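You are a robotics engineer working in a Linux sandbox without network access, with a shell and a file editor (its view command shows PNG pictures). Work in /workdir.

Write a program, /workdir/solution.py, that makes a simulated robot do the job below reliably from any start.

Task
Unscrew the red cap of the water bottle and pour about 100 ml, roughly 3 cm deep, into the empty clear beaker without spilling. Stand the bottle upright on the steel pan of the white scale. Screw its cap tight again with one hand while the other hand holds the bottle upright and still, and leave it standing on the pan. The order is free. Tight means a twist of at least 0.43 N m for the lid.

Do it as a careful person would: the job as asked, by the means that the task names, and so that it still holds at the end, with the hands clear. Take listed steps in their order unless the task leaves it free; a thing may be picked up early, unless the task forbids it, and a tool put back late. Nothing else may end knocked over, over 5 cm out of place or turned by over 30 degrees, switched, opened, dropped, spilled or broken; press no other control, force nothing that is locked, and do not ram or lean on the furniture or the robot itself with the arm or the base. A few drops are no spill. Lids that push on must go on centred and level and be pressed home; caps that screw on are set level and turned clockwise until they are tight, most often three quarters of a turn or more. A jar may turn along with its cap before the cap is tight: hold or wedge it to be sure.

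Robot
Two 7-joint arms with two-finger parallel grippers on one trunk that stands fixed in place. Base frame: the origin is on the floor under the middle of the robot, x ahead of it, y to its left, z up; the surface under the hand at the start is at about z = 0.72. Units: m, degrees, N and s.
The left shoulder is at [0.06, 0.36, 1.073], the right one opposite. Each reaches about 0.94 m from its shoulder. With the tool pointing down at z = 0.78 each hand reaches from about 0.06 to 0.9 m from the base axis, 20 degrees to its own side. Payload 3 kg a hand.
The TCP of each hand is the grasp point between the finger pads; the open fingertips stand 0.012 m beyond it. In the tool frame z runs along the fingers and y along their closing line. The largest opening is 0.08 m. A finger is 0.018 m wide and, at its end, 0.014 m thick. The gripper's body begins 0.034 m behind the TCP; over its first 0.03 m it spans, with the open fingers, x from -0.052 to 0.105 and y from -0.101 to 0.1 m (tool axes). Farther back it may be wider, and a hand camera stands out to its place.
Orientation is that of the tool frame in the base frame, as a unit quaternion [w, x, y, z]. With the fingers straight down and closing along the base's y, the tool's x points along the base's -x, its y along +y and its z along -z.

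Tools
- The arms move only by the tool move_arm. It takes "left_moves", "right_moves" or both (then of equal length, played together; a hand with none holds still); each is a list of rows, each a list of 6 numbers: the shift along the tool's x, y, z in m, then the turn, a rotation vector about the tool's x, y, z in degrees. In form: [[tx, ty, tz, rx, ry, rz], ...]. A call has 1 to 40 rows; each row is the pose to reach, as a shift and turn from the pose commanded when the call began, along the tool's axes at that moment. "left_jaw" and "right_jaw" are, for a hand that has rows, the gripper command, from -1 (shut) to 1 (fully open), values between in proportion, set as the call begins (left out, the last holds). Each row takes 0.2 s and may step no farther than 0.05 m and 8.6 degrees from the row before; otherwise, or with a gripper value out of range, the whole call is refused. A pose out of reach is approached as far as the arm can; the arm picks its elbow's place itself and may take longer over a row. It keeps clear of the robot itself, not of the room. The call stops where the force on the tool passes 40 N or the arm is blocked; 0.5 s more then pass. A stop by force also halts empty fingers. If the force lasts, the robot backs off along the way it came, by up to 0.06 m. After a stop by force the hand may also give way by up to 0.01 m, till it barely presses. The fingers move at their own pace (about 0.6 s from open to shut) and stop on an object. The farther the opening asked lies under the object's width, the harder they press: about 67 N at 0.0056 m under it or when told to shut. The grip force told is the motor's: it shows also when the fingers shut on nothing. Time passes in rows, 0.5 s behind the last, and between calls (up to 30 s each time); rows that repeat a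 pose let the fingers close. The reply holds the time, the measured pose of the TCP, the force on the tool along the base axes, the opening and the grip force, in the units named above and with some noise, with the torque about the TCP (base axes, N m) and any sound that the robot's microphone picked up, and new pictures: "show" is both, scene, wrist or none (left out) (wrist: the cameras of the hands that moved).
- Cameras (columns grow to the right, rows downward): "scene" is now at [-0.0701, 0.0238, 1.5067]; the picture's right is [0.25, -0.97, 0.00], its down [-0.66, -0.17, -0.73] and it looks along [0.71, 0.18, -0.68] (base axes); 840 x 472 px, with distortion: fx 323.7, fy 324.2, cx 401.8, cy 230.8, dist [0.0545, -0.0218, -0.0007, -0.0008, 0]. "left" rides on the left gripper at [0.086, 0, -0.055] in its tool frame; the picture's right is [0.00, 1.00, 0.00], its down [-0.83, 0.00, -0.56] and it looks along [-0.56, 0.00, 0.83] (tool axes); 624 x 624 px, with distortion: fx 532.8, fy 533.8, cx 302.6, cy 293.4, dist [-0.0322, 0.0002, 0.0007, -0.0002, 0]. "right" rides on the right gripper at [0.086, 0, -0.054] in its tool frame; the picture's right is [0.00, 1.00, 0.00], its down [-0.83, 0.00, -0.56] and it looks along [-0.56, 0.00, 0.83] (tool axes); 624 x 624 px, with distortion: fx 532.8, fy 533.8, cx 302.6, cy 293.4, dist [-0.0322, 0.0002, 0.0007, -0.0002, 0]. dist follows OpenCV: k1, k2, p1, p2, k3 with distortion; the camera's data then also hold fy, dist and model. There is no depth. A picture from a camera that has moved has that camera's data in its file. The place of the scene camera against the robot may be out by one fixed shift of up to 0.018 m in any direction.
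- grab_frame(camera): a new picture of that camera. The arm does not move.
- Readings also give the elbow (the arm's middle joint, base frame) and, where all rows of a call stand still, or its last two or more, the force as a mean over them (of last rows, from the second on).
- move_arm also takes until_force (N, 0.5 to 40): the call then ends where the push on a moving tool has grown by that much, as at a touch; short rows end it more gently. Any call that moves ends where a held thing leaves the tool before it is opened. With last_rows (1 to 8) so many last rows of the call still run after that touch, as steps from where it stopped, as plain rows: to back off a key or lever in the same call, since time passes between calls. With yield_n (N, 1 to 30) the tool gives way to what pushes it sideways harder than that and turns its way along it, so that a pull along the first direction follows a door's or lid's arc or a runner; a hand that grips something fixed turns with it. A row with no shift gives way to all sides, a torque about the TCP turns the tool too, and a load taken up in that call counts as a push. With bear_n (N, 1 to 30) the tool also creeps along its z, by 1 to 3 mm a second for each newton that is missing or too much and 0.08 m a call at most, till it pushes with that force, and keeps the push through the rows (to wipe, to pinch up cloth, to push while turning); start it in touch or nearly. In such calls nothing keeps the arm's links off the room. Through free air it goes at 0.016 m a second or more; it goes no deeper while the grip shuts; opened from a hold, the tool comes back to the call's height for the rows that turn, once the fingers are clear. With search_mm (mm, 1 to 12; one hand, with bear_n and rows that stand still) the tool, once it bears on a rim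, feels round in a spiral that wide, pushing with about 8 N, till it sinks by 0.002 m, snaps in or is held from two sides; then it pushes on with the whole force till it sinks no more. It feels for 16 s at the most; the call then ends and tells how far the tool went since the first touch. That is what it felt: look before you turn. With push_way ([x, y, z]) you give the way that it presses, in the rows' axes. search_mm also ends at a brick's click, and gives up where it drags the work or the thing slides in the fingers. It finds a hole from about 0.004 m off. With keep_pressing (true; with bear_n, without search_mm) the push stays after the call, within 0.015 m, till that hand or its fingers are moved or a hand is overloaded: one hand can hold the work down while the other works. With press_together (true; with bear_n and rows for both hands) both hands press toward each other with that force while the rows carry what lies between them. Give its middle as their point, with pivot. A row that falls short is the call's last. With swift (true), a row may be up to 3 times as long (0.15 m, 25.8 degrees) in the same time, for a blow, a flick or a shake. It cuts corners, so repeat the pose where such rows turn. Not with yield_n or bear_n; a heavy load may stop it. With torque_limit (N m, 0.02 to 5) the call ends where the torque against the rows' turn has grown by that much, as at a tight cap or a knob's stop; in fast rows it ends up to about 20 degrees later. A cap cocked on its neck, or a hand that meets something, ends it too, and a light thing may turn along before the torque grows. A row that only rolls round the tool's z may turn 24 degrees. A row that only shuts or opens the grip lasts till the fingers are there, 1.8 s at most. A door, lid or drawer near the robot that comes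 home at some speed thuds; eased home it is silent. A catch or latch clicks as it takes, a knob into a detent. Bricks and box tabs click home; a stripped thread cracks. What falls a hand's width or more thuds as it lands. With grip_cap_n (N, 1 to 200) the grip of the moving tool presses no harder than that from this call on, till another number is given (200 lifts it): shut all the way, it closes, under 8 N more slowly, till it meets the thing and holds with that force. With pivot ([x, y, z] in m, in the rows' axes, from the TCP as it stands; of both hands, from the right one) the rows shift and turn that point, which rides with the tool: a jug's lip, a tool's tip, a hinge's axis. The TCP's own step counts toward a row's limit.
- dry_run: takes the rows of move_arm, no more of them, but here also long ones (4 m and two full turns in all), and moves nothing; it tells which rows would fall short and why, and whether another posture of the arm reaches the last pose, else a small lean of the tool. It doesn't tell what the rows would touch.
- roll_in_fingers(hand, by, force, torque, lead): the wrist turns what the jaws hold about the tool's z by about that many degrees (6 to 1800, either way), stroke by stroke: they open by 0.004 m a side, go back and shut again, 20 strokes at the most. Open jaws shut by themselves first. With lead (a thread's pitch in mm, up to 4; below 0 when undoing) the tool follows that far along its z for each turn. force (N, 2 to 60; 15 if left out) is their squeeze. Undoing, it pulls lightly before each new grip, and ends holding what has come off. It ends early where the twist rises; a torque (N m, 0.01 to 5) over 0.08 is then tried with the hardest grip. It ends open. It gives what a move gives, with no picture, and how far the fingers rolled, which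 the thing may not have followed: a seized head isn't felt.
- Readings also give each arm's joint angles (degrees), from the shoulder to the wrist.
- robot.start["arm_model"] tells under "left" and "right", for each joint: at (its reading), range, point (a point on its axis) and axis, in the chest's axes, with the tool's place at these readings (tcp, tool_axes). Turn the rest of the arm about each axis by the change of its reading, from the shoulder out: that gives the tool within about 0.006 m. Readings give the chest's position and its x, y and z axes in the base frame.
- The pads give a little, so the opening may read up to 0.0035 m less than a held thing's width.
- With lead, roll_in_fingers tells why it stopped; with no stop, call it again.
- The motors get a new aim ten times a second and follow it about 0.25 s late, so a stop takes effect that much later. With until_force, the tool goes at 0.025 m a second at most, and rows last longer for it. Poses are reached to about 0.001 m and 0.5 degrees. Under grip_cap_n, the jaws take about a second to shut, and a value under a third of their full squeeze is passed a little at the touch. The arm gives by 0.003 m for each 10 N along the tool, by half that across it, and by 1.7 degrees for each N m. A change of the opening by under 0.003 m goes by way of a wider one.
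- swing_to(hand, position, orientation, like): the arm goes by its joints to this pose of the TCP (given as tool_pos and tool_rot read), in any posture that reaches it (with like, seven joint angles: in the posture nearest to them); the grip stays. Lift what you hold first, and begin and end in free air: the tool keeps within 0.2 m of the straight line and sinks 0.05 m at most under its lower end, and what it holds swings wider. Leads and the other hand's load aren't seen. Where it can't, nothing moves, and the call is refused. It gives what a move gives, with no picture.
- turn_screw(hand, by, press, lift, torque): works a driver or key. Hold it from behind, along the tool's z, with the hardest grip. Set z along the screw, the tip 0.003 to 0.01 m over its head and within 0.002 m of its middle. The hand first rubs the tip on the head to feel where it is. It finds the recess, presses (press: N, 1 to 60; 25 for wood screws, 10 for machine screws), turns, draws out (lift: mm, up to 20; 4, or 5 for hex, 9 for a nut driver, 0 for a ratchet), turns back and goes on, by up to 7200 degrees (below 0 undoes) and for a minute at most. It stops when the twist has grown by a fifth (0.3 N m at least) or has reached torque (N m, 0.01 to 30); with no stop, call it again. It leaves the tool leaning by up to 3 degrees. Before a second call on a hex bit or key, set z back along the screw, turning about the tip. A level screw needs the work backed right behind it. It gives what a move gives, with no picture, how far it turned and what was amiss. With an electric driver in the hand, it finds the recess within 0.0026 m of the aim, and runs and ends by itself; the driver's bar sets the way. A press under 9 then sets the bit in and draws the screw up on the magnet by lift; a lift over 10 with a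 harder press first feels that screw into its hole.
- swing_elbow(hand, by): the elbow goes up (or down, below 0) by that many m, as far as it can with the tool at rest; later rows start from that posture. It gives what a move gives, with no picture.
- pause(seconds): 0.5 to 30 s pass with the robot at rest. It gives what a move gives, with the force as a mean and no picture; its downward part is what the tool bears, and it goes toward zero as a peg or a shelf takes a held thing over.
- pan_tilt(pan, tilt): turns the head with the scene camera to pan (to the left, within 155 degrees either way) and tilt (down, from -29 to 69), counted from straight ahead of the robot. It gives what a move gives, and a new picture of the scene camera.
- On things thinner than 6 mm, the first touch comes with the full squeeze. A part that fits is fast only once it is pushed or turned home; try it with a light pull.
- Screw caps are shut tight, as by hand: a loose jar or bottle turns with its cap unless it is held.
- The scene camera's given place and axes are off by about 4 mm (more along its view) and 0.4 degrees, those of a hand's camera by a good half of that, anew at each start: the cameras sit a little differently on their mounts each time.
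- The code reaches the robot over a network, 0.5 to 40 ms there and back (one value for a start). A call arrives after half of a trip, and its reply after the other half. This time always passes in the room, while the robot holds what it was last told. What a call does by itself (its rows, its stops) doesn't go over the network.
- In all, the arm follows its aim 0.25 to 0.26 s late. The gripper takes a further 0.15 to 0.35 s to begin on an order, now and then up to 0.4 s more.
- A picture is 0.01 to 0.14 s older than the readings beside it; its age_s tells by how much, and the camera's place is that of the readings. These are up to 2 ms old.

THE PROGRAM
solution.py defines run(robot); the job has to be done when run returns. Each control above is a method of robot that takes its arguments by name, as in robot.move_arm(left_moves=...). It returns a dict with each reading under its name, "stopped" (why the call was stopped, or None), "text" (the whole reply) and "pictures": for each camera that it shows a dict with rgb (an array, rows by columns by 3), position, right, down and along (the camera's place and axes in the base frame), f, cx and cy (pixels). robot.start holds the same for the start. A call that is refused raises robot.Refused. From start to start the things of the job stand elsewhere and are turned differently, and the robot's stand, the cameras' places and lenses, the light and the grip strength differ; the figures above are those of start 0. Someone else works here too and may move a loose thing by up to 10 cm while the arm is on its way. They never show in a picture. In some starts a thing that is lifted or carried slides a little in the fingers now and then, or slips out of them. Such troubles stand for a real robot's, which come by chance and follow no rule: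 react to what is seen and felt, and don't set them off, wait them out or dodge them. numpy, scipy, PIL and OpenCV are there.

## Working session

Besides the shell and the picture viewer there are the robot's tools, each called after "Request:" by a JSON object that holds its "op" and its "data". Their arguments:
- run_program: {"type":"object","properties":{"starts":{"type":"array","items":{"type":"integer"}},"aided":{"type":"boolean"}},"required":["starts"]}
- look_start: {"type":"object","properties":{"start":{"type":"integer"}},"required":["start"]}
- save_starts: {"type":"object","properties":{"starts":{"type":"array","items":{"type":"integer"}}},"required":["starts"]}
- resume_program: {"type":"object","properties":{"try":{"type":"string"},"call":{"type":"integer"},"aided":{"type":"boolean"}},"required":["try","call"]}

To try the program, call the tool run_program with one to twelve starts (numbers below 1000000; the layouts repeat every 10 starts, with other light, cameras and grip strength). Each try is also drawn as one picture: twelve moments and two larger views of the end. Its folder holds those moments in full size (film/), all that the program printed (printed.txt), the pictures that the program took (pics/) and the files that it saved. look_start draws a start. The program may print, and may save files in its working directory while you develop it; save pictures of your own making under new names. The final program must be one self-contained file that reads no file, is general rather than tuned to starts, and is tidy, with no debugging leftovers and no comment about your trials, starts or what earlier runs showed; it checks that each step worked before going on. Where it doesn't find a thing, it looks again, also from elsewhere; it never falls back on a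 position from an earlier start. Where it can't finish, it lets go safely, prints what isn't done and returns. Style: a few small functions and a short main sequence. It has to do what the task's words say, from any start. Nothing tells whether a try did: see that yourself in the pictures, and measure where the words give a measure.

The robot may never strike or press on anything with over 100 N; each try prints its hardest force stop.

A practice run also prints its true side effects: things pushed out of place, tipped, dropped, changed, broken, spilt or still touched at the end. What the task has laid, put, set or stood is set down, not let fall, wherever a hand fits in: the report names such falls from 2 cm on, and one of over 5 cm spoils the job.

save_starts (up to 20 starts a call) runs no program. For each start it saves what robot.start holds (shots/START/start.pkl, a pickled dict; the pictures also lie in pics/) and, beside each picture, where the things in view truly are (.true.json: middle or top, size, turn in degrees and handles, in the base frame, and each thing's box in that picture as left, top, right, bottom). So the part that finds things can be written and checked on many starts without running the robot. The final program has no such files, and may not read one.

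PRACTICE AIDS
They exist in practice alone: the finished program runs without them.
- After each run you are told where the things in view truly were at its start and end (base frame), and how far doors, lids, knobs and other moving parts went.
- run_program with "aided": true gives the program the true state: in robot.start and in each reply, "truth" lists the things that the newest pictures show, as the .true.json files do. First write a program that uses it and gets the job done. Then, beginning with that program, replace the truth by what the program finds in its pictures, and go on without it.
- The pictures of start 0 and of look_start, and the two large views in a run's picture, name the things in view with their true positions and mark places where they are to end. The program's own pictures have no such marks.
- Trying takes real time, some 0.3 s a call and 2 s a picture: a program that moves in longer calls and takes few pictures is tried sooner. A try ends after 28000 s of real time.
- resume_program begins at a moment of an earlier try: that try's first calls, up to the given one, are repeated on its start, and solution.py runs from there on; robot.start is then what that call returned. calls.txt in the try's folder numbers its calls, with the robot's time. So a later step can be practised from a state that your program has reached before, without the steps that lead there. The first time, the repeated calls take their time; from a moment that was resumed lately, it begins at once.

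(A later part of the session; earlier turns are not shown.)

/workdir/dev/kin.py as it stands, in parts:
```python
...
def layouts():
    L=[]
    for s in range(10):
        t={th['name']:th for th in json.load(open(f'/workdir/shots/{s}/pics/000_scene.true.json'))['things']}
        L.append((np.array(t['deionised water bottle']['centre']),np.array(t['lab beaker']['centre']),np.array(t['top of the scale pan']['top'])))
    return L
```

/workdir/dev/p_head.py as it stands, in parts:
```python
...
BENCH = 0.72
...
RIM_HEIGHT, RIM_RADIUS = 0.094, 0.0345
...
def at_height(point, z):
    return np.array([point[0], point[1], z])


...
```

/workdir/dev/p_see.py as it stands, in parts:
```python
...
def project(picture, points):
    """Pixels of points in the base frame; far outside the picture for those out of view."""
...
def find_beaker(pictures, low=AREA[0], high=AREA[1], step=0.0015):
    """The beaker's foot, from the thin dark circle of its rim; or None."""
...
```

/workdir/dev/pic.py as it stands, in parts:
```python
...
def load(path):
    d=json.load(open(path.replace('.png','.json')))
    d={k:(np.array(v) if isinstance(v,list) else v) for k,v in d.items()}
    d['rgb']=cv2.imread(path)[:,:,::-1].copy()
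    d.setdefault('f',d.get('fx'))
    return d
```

```bash
cd /workdir/dev; python3 t3.py v | cut -c1-260; grep -n "dry_run" e*.py k*.py lib.py | head; ls ../runs/024_start20 ../runs/024_start20/pics
```

```text
0 front 0.336 W [0.45 0.1 ] -80 moved 0.15 0.02 stance [  0.47 -46.67] pour -80 0.025 0.04 1.93 [  0.51 -34.54] lift 0.02 pan 0.125 t 3.3 1.7
     top 15 0 [-23 -25  20 159  99  93  46] down 15 0 [-17  36  24 142 102  76   1] over 24 0 [-10  30  38 150 124  72  -5] pour 24 0 [-27  42  50 143 114  59  91]
1 front 0.288 W [0.452 0.107] -80 moved 0.0 0.02 stance [  0.46 -47.52] pour -70 0.025 0.04 1.82 [  0.59 -28.84] lift 0.02 pan 0.075 t 1.7 2.4
     top 16 0 [-25 -25  20 158  98  94  45] down 15 0 [-18  36  24 142 101  76   1] over 31 0 [ -9  36  39 138 133  66  -7] pour 31 0 [-28  51  54 131 122  51  86]
2 front 0.384 W [0.55 0.14] -70 moved 0.24 0.02 stance [  0.53 -46.13] pour -50 0.04 0.075 3.04 [  0.69 -25.68] lift 0.075 pan 0.075 t 3.2 2.5
     top 25 0 [-31 -15  25 149 104  85  45] down 25 0 [-23  40  25 132 105  72   6] over 24 0 [-15  39  37 121 140  56  -1] pour 24 0 [-34  58  54 112 126  42  87]
3 front 0.38 W [0.45 0.22] -70 moved 0.14 0.02 stance [  0.41 -50.68] pour -80 0.025 0.04 2.01 [  0.43 -47.31] lift 0.02 pan 0.125 t 4.7 2.0
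     top 12 0 [-39 -29  13 162  89  99  45] down 11 0 [-31  33  19 148  95  80   0] over 17 0 [-25  24  30 157 102  78  -1] pour 17 0 [-30  28  33 150  98  74 100]
4 front 0.288 W [0.484 0.151] -70 moved 0.0 0.02 stance [  0.47 -44.1 ] pour -95 0.025 0.04 1.91 [  0.47 -37.93] lift 0.02 pan 0.075 t 4.6 3.2
     top 14 0 [-25 -26  16 160 101  88  46] down 13 0 [-19  35  20 143 106  78   1] over 19 0 [ -6  29  40 155 116  72  -6] pour 19 0 [-19  38  49 148 108  62  93]
5 front 0.332 W [ 0.484 -0.032] -80 moved 0.0 0.02 stance [  0.57 -37.49] pour -65 0.025 0.04 2.01 [  0.58 -30.99] lift 0.02 pan 0.075 t 4.6 2.9
     top 25 0 [-15 -16  34 149 116  76  44] down 25 0 [ -6  44  31 129 115  66   1] over 33 0 [-13  34  35 139 131  68  -4] pour 29 0 [-32  48  51 131 120  53  90]
6 front 0.336 W [ 0.45 -0.02] -80 moved 0.27 0.02 stance [  0.54 -35.99] pour -75 0.025 0.04 1.92 [  0.59 -27.84] lift 0.02 pan 0.075 t 2.7 2.4
     top 19 0 [ -8 -22  27 155 117  77  44] down 18 0 [ -3  40  27 135 118  71  -1] over 29 0 [  0  35  37 138 135  67  -6] pour 29 0 [-22  51  54 131 124  51  85]
7 front 0.332 W [0.45 0.08] -80 moved 0.24 0.02 stance [  0.48 -44.66] pour -80 0.025 0.04 1.84 [  0.52 -33.03] lift 0.02 pan 0.125 t 1.5 2.0
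     top 15 0 [-20 -25  20 159 102  90  46] down 15 0 [-14  36  24 142 105  76   1] over 26 0 [ -7  31  38 148 126  71  -6] pour 26 0 [-25  43  51 141 116  58  90]
8 front 0.384 W [0.65 0.02] -70 moved 0.21 0.02 stance [  0.68 -40.26] pour -60 0.025 0.075 2.89 [  0.76 -31.21] lift 0.075 pan 0.075 t 1.2 2.6
     top 46 0 [-27   6  40 128 111  64  42] down 46 0 [-12  53  31 108 110  58  11] over 36 0 [ -8  48  37 105 128  49   7] pour 16 0 [-18  63  48  95 113  39 103]
9 front 0.288 W [0.41 0.24] -80 moved 0.31 0.02 stance [  0.37 -61.62] pour -110 0.025 0.04 2.07 [  0.3  -70.17] lift 0.02 pan 0.125 t 1.3 1.8
     top 17 0 [-47 -23  14 157  76 111  42] down 16 0 [-38  33  20 148  79  80   2] over 12 0 [-29  21  23 162  63  82   2] pour 12 0 [ -9  22   8 154  68  88 101]
../runs/024_start20:
calls.txt
film
film.png
log.txt
pics
printed.txt
solution.py

../runs/024_start20/pics:
000_left.json
000_left.png
000_right.json
000_right.png
000_scene.json
000_scene.png
002_left.json
002_left.png
005_right.json
005_right.png
007_left.json
007_left.png
010_right.json
010_right.png
015_left.json
015_left.png
017_left.json
017_left.png
036_right.json
036_right.png
039_right.json
039_right.png
048_right.json
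048_right.png
051_right.json
051_right.png
064_right.json
064_right.png
066_right.json
066_right.png
070_right.json
070_right.png
075_right.json
075_right.png
080_right.json
080_right.png
085_right.json
085_right.png
096_right.json
096_right.png
098_right.json
098_right.png
103_right.json
103_right.png
105_right.json
105_right.png
117_right.json
117_right.png
120_right.json
120_right.png
122_right.json
122_right.png
124_right.json
124_right.png
136_right.json
136_right.png
138_right.json
138_right.png
```

View /tmp/m.png

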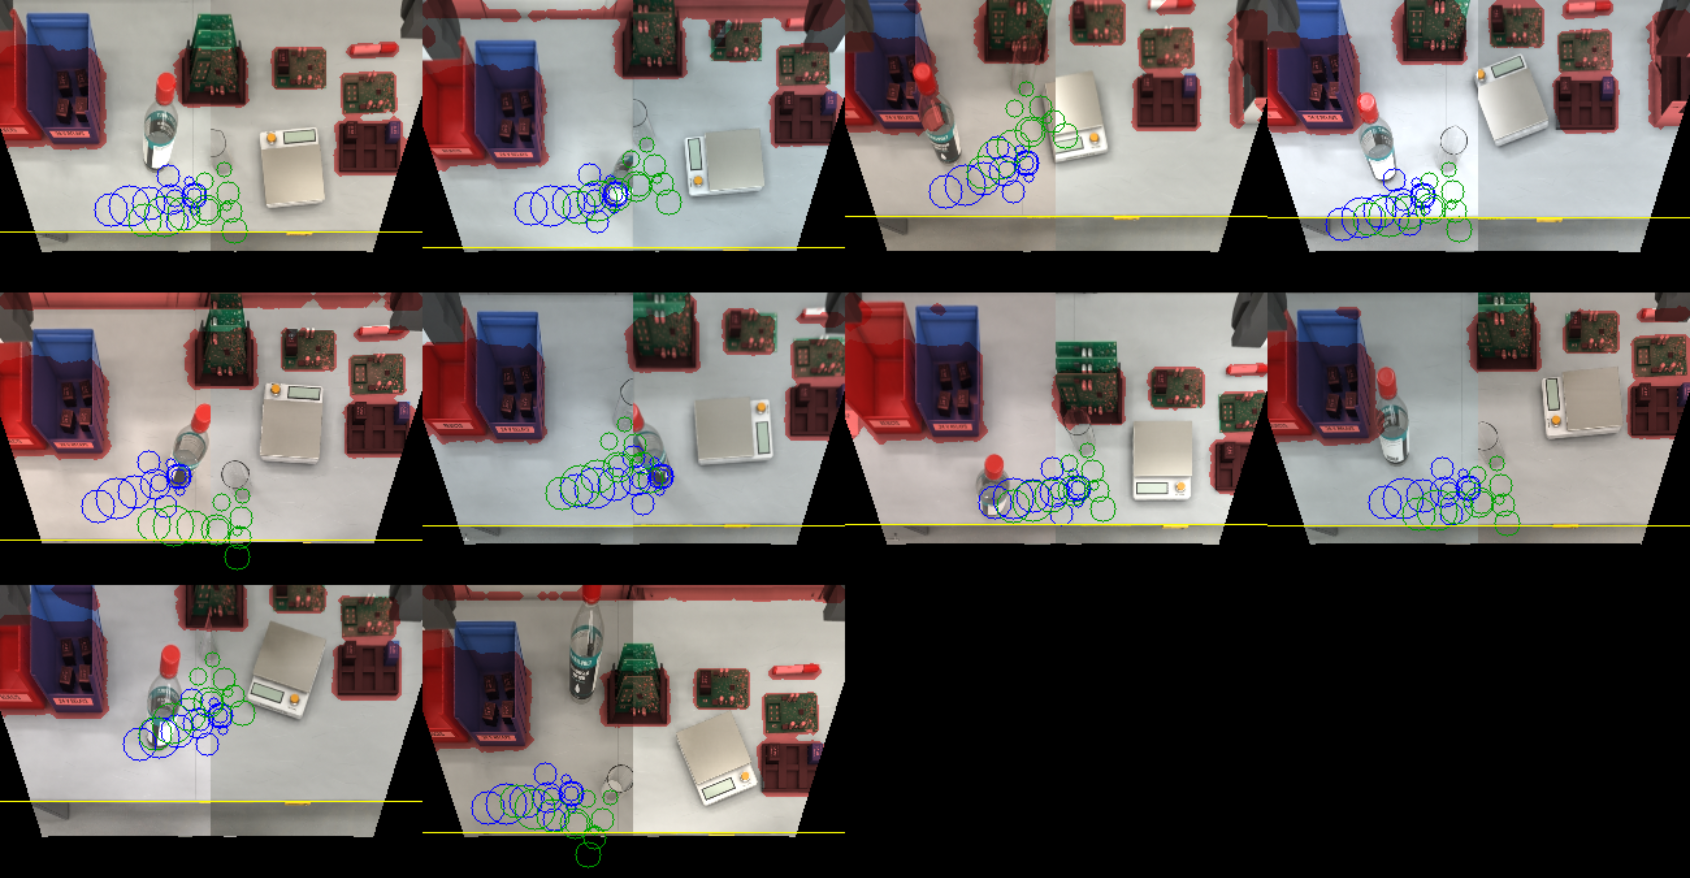

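```bash
cd /workdir; ls runs/024_start29/pics/*.png | xargs -n1 basename | tr '\n' ' '; python3 dev/mont.py /tmp/m.png 4 0.7 runs/024_start29/pics/0{6,7,8}*_right.png; cat dev/mont.py
```

```text
000_left.png 000_right.png 000_scene.png 002_left.png 005_right.png 007_left.png 010_right.png 015_left.png 017_left.png 039_right.png 042_right.png 052_right.png 055_right.png 066_right.png 068_right.png 072_right.png 077_right.png 082_right.png 086_right.png 092_right.png 103_right.png 105_right.png 111_right.png 113_right.png 125_right.png 128_right.png 130_right.png 146_right.png 148_right.png import sys,cv2,numpy as np
out=sys.argv[1]; n=int(sys.argv[2]); sc=float(sys.argv[3]); ims=[cv2.imread(f) for f in sys.argv[4:]]
H=max(i.shape[0] for i in ims); W=max(i.shape[1] for i in ims)
ims=[cv2.copyMakeBorder(i,0,H-i.shape[0],0,W-i.shape[1],0) for i in ims]
while len(ims)%n: ims.append(ims[0]*0)
m=np.vstack([np.hstack(ims[k:k+n]) for k in range(0,len(ims),n)])
cv2.imwrite(out,cv2.resize(m,None,fx=sc,fy=sc,interpolation=cv2.INTER_AREA if sc<1 else cv2.INTER_CUBIC))
```

View /tmp/m.png

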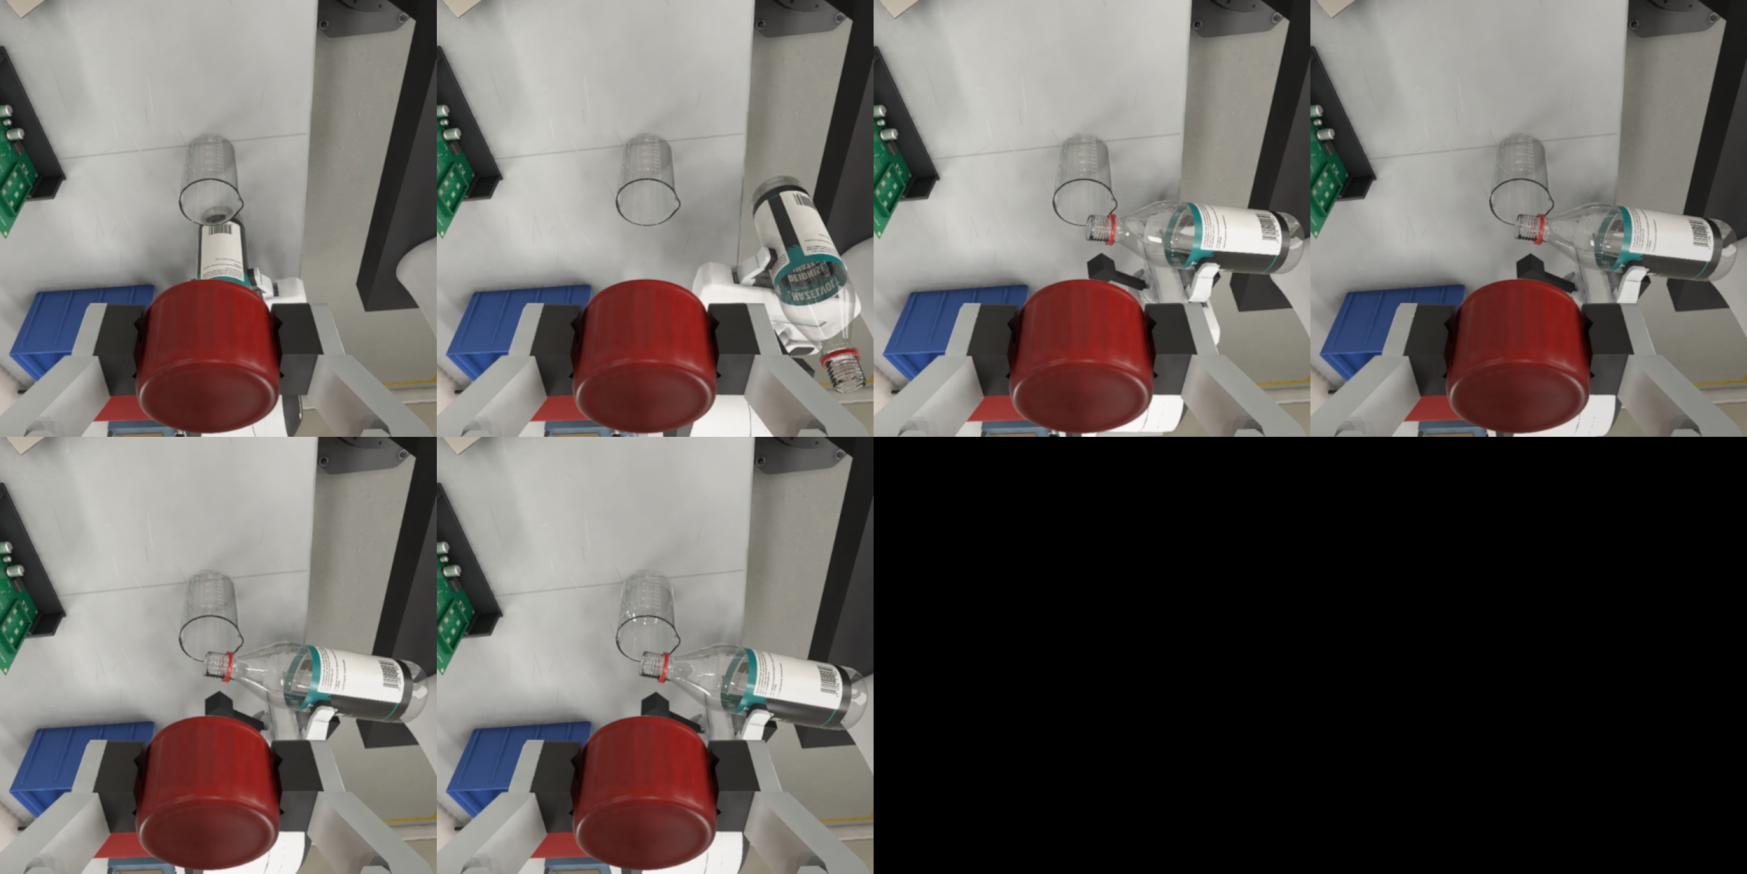

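```bash
cd /workdir/dev; cat pic.py; cat > t6.py <<'E'
exec(open('p_head.py').read()+open('p_see.py').read()+open('p_plan.py').read())
import glob,json,time
from pic import load
from kin import layouts
L=layouts()
np.set_printoptions(precision=4,suppress=True)
for s in (20,22,28,29):
    K=L[s%10][1]
    for f in sorted(glob.glob(f'../runs/024_start{s}/pics/*_right.png')):
        p=load(f)
        px=project(p,at_height(K,BENCH+RIM_HEIGHT))
        if np.linalg.norm(px-[302,293])>40: continue
        t=time.time()
        b=find_beaker([p],K-0.17,K+0.17,0.001)
        print(s,f[-13:],None if b is None else (b-K)[:2],round(time.time()-t,2))
E
python3 t6.py; ls ../runs/024_start29/film
```

```text
import json,cv2,numpy as np
def load(path):
    d=json.load(open(path.replace('.png','.json')))
    d={k:(np.array(v) if isinstance(v,list) else v) for k,v in d.items()}
    d['rgb']=cv2.imread(path)[:,:,::-1].copy()
    d.setdefault('f',d.get('fx'))
    return d
20 064_right.png [0.002 0.003] 0.13
20 066_right.png [0.002 0.003] 0.04
20 070_right.png [0.002 0.002] 0.04
20 075_right.png [0.002 0.002] 0.04
20 080_right.png [0.002 0.002] 0.04
20 085_right.png [0.002 0.002] 0.04
22 063_right.png [-0.003 -0.001] 0.04
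22 065_right.png [-0.003 -0.001] 0.04
22 069_right.png None 0.04
22 074_right.png None 0.03
22 079_right.png None 0.04
22 085_right.png None 0.04
28 062_right.png [-0.003 -0.001] 0.05
28 064_right.png [-0.003  0.   ] 0.06
28 068_right.png None 0.04
28 073_right.png None 0.04
28 078_right.png None 0.04
28 084_right.png None 0.04
29 066_right.png [ 0.002 -0.003] 0.06
29 068_right.png [ 0.002 -0.003] 0.05
29 072_right.png [ 0.002 -0.003] 0.05
29 077_right.png [ 0.002 -0.004] 0.04
29 082_right.png [ 0.002 -0.004] 0.04
29 086_right.png [ 0.002 -0.004] 0.05
29 092_right.png [ 0.002 -0.003] 0.06
00_0s.png
01_33s.png
02_46s.png
03_66s.png
04_89s.png
05_109s.png
06_142s.png
07_180s.png
08_219s.png
09_264s.png
10_328s.png
11_374s.png
```

View /workdir/runs/024_start29/film.png

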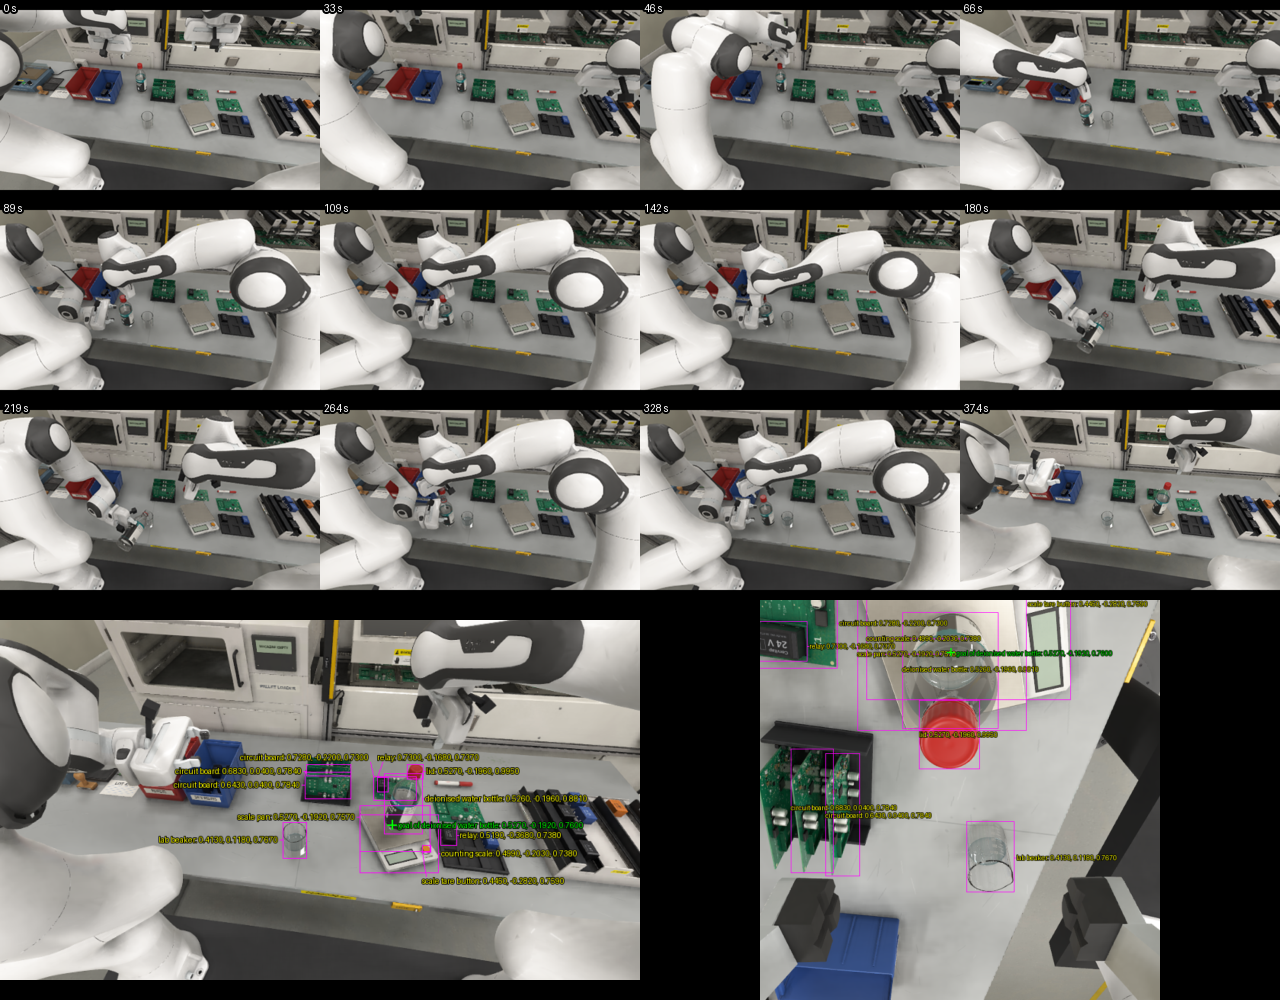

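```bash
cd /workdir; cat runs/*/log.txt runs/*/printed.txt | grep -o '!! .*' | sed -e 's/[0-9.-]\+/N/g' | sort | uniq -c | sort -rn | cut -c1-420 | head -30; grep -h "joints allow\|out of reach\|short" runs/*/printed.txt runs/*/log.txt| sed -e 's/[0-9.-]\+/N/g' | cut -c1-300 | sort | uniq -c | sort -rn | head; grep -l "fingers rolled" runs/*/printed.txt | head -3; grep -h "dict_keys\|'fingers rolled'" runs/*/printed.txt runs/*/log.txt | head -3 | cut -c1-900
```

```text
     28 !! left joints allow a turn about the tool's z of: [N,N]
     17 !! stopped in row N (left hand): the force on the tool changed by as much as was asked; the commanded pose now lies on the row's line,as far along as the tool got
     12 !! right joints allow a turn about the tool's z of: [N,N]
      8 !! stopped in row N (right hand): the force on the tool changed by as much as was asked; the commanded pose now lies on the row's line,as far along as the tool got
      5 !! fingers rolled: N | strokes: N | stopped: it has come off its thread and is still held
      4 !! fingers rolled: N | strokes: N | stopped: the twist at the wrist rose to the torque asked for
      1 !! left joints allow a turn about the tool's z of: [N,N] | stopped in row N (left hand): the force on the tool changed by as much as was asked; the commanded pose now lies on the row's line,as far along as the tool got
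      1 !! heard: thud,thud
     20 N tN move_ L=N l[N,N,N] F[N,N,N] wN q[N,N,N,N,N,N,N] !! left joints allow a turn about the tool's z of: [N,N]
     12 N tN move_ R=N r[N,N,N] F[N,N,N] wN q[N,N,N,N,N,N,N] !! right joints allow a turn about the tool's z of: [N,N]
      8 clock: N | right joints allow a turn about the tool's z of: [N, N]
      7 N tN move_ L=N grip_cap_n=N L_jaw=N l[N,N,N] F[N,N,N] wN q[N,N,N,N,N,N,N] !! left joints allow a turn about the tool's z of: [N,N]
      6 clock: N | right joints allow a turn about the tool's z of: [N, N] | the right tool went since the first touch: [N, N, N] | stopped in row N (right hand): it sank and bears again, or is held from two sides; the commanded pose is now the measured one
      1 left joints allow a turn about the tool's z of: [N, N]
      1 N tN move_ L=N until_force=N l[N,N,N] F[N,N,N] wN q[N,N,N,N,N,N,N] !! left joints allow a turn about the tool's z of: [N,N] | stopped in row N (left hand): the force on the tool changed by as much as was asked; the commanded pose now lies on the row's line,as far along as the tool got
      1 N tN move_ L=N until_force=N l[N,N,N] F[N,N,N] wN q[N,N,N,N,N,N,N] !! left joints allow a turn about the tool's z of: [N,N]
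runs/003_start0/printed.txt
runs/004_start0/printed.txt
runs/007_start0/printed.txt
dict_keys(['stopped', 'text', 'clock', 'left_tool_pos', 'left_tool_rot', 'left_wrist_force', 'left_torque', 'left_gripper_width', 'left_grip_force', 'left_joint angles', 'left_elbow', 'right_tool_pos', 'right_tool_rot', 'right_wrist_force', 'right_torque', 'right_gripper_width', 'right_grip_force', 'right_joint angles', 'right_elbow', 'chest position', 'chest axes', 'head pan, tilt', 'truth', 'pictures'])
```

```bash
cd /workdir; grep -h "fingers rolled" runs/00[347]_start0/printed.txt | cut -c1-500 | head -4; grep -n "fingers rolled\|mean force\|first touch" dev/*.py runs/00*/solution.py | cut -c1-200 | head; python3 - <<'E'
import pickle
s=pickle.load(open('/workdir/shots/0/start.pkl','rb'))
print(s['arm_model']['right']['range']); print(s['text'][:900])
E
```

```text
clock: 93.8 | heard: crack | fingers rolled: -390.0 | strokes: 3 | stopped: it has come off its thread and is still held
clock: 61.8 | fingers rolled: -390.0 | strokes: 3 | stopped: it has come off its thread and is still held
clock: 383.6 | heard: crack, thud | fingers rolled: 90.0 | strokes: 2 | stopped: the grip shut on nothing
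dev/e3.py:8:    b.call('pause',seconds=20); b.show('left','w0'); w0=b.now['left_mean force'][2]
dev/e3.py:18:        b.call('pause',seconds=2); f1=b.now['left_mean force'][2]
dev/e3.py:19:        r=b.call('pause',seconds=8); f=b.now['left_mean force'][2]
dev/harness.py:44:                F = r.get(side + "_mean force", r[side + "_wrist_force"])
dev/lib.py:44:        print(tag,'t',r['clock'],h,r[h+'_tool_pos'],'F',r.get(h+'_mean force',r[h+'_wrist_force']),'T',r[h+'_torque'],'w',r[h+'_gripper_width'],r[h+'_grip_force'],'q',r[h+'_joint angles'
dev/p_move.py:88:        return -self["mean force"][2]
runs/003_start0/solution.py:36:        print(tag,'t',r['clock'],h,r[h+'_tool_pos'],'F',r.get(h+'_mean force',r[h+'_wrist_force']),'T',r[h+'_torque'],'w',r[h+'_gripper_width'],r[h+'_grip_force'],'q',r[
runs/003_start0/solution.py:52:        r=b.call('pause',seconds=t); print(t,r['left_mean force'])
runs/004_start0/solution.py:44:        print(tag,'t',r['clock'],h,r[h+'_tool_pos'],'F',r.get(h+'_mean force',r[h+'_wrist_force']),'T',r[h+'_torque'],'w',r[h+'_gripper_width'],r[h+'_grip_force'],'q',r[
runs/005_start0/solution.py:44:        print(tag,'t',r['clock'],h,r[h+'_tool_pos'],'F',r.get(h+'_mean force',r[h+'_wrist_force']),'T',r[h+'_torque'],'w',r[h+'_gripper_width'],r[h+'_grip_force'],'q',r[
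[[-164.0, 164.0], [-99.0, 99.0], [-164.0, 164.0], [6.0, 174.0], [-164.0, 164.0], [-33.0, 179.0], [-209.0, 119.0]]
clock: 0.0
left_tool_pos: [0.5013, 0.262, 1.1099]
left_tool_rot: [0.0, 0.0, 1.0, 0.0]
left_wrist_force: [-0.4, -0.8, 0.0]
left_torque: [0.01, -0.01, 0.02]
left_gripper_width: 0.0797
left_grip_force: 0.0
left_joint angles: [5.4, -18.3, 6.5, 132.3, 2.2, 65.8, 10.7]
left_elbow: [0.0377, 0.3522, 1.3995]
right_tool_pos: [0.534, -0.09, 1.1548]
right_tool_rot: [0.0, 0.0, 1.0, 0.0]
right_wrist_force: [0.4, 0.4, 0.4]
right_torque: [0.0, -0.02, 0.02]
right_gripper_width: 0.08
right_grip_force: 0.1
right_joint angles: [23.3, -3.0, 6.2, 109.6, 0.3, 73.3, 29.4]
right_elbow: [0.1174, -0.326, 1.3933]
chest position: [-0.0, 0.0001, 1.0731]
chest axes: [[1.0, -0.0002, 0.0], [0.0002, 1.0, 0.0], [0.0, 0.0, 1.0]]
head pan, tilt: [14.3, 43.0]
```

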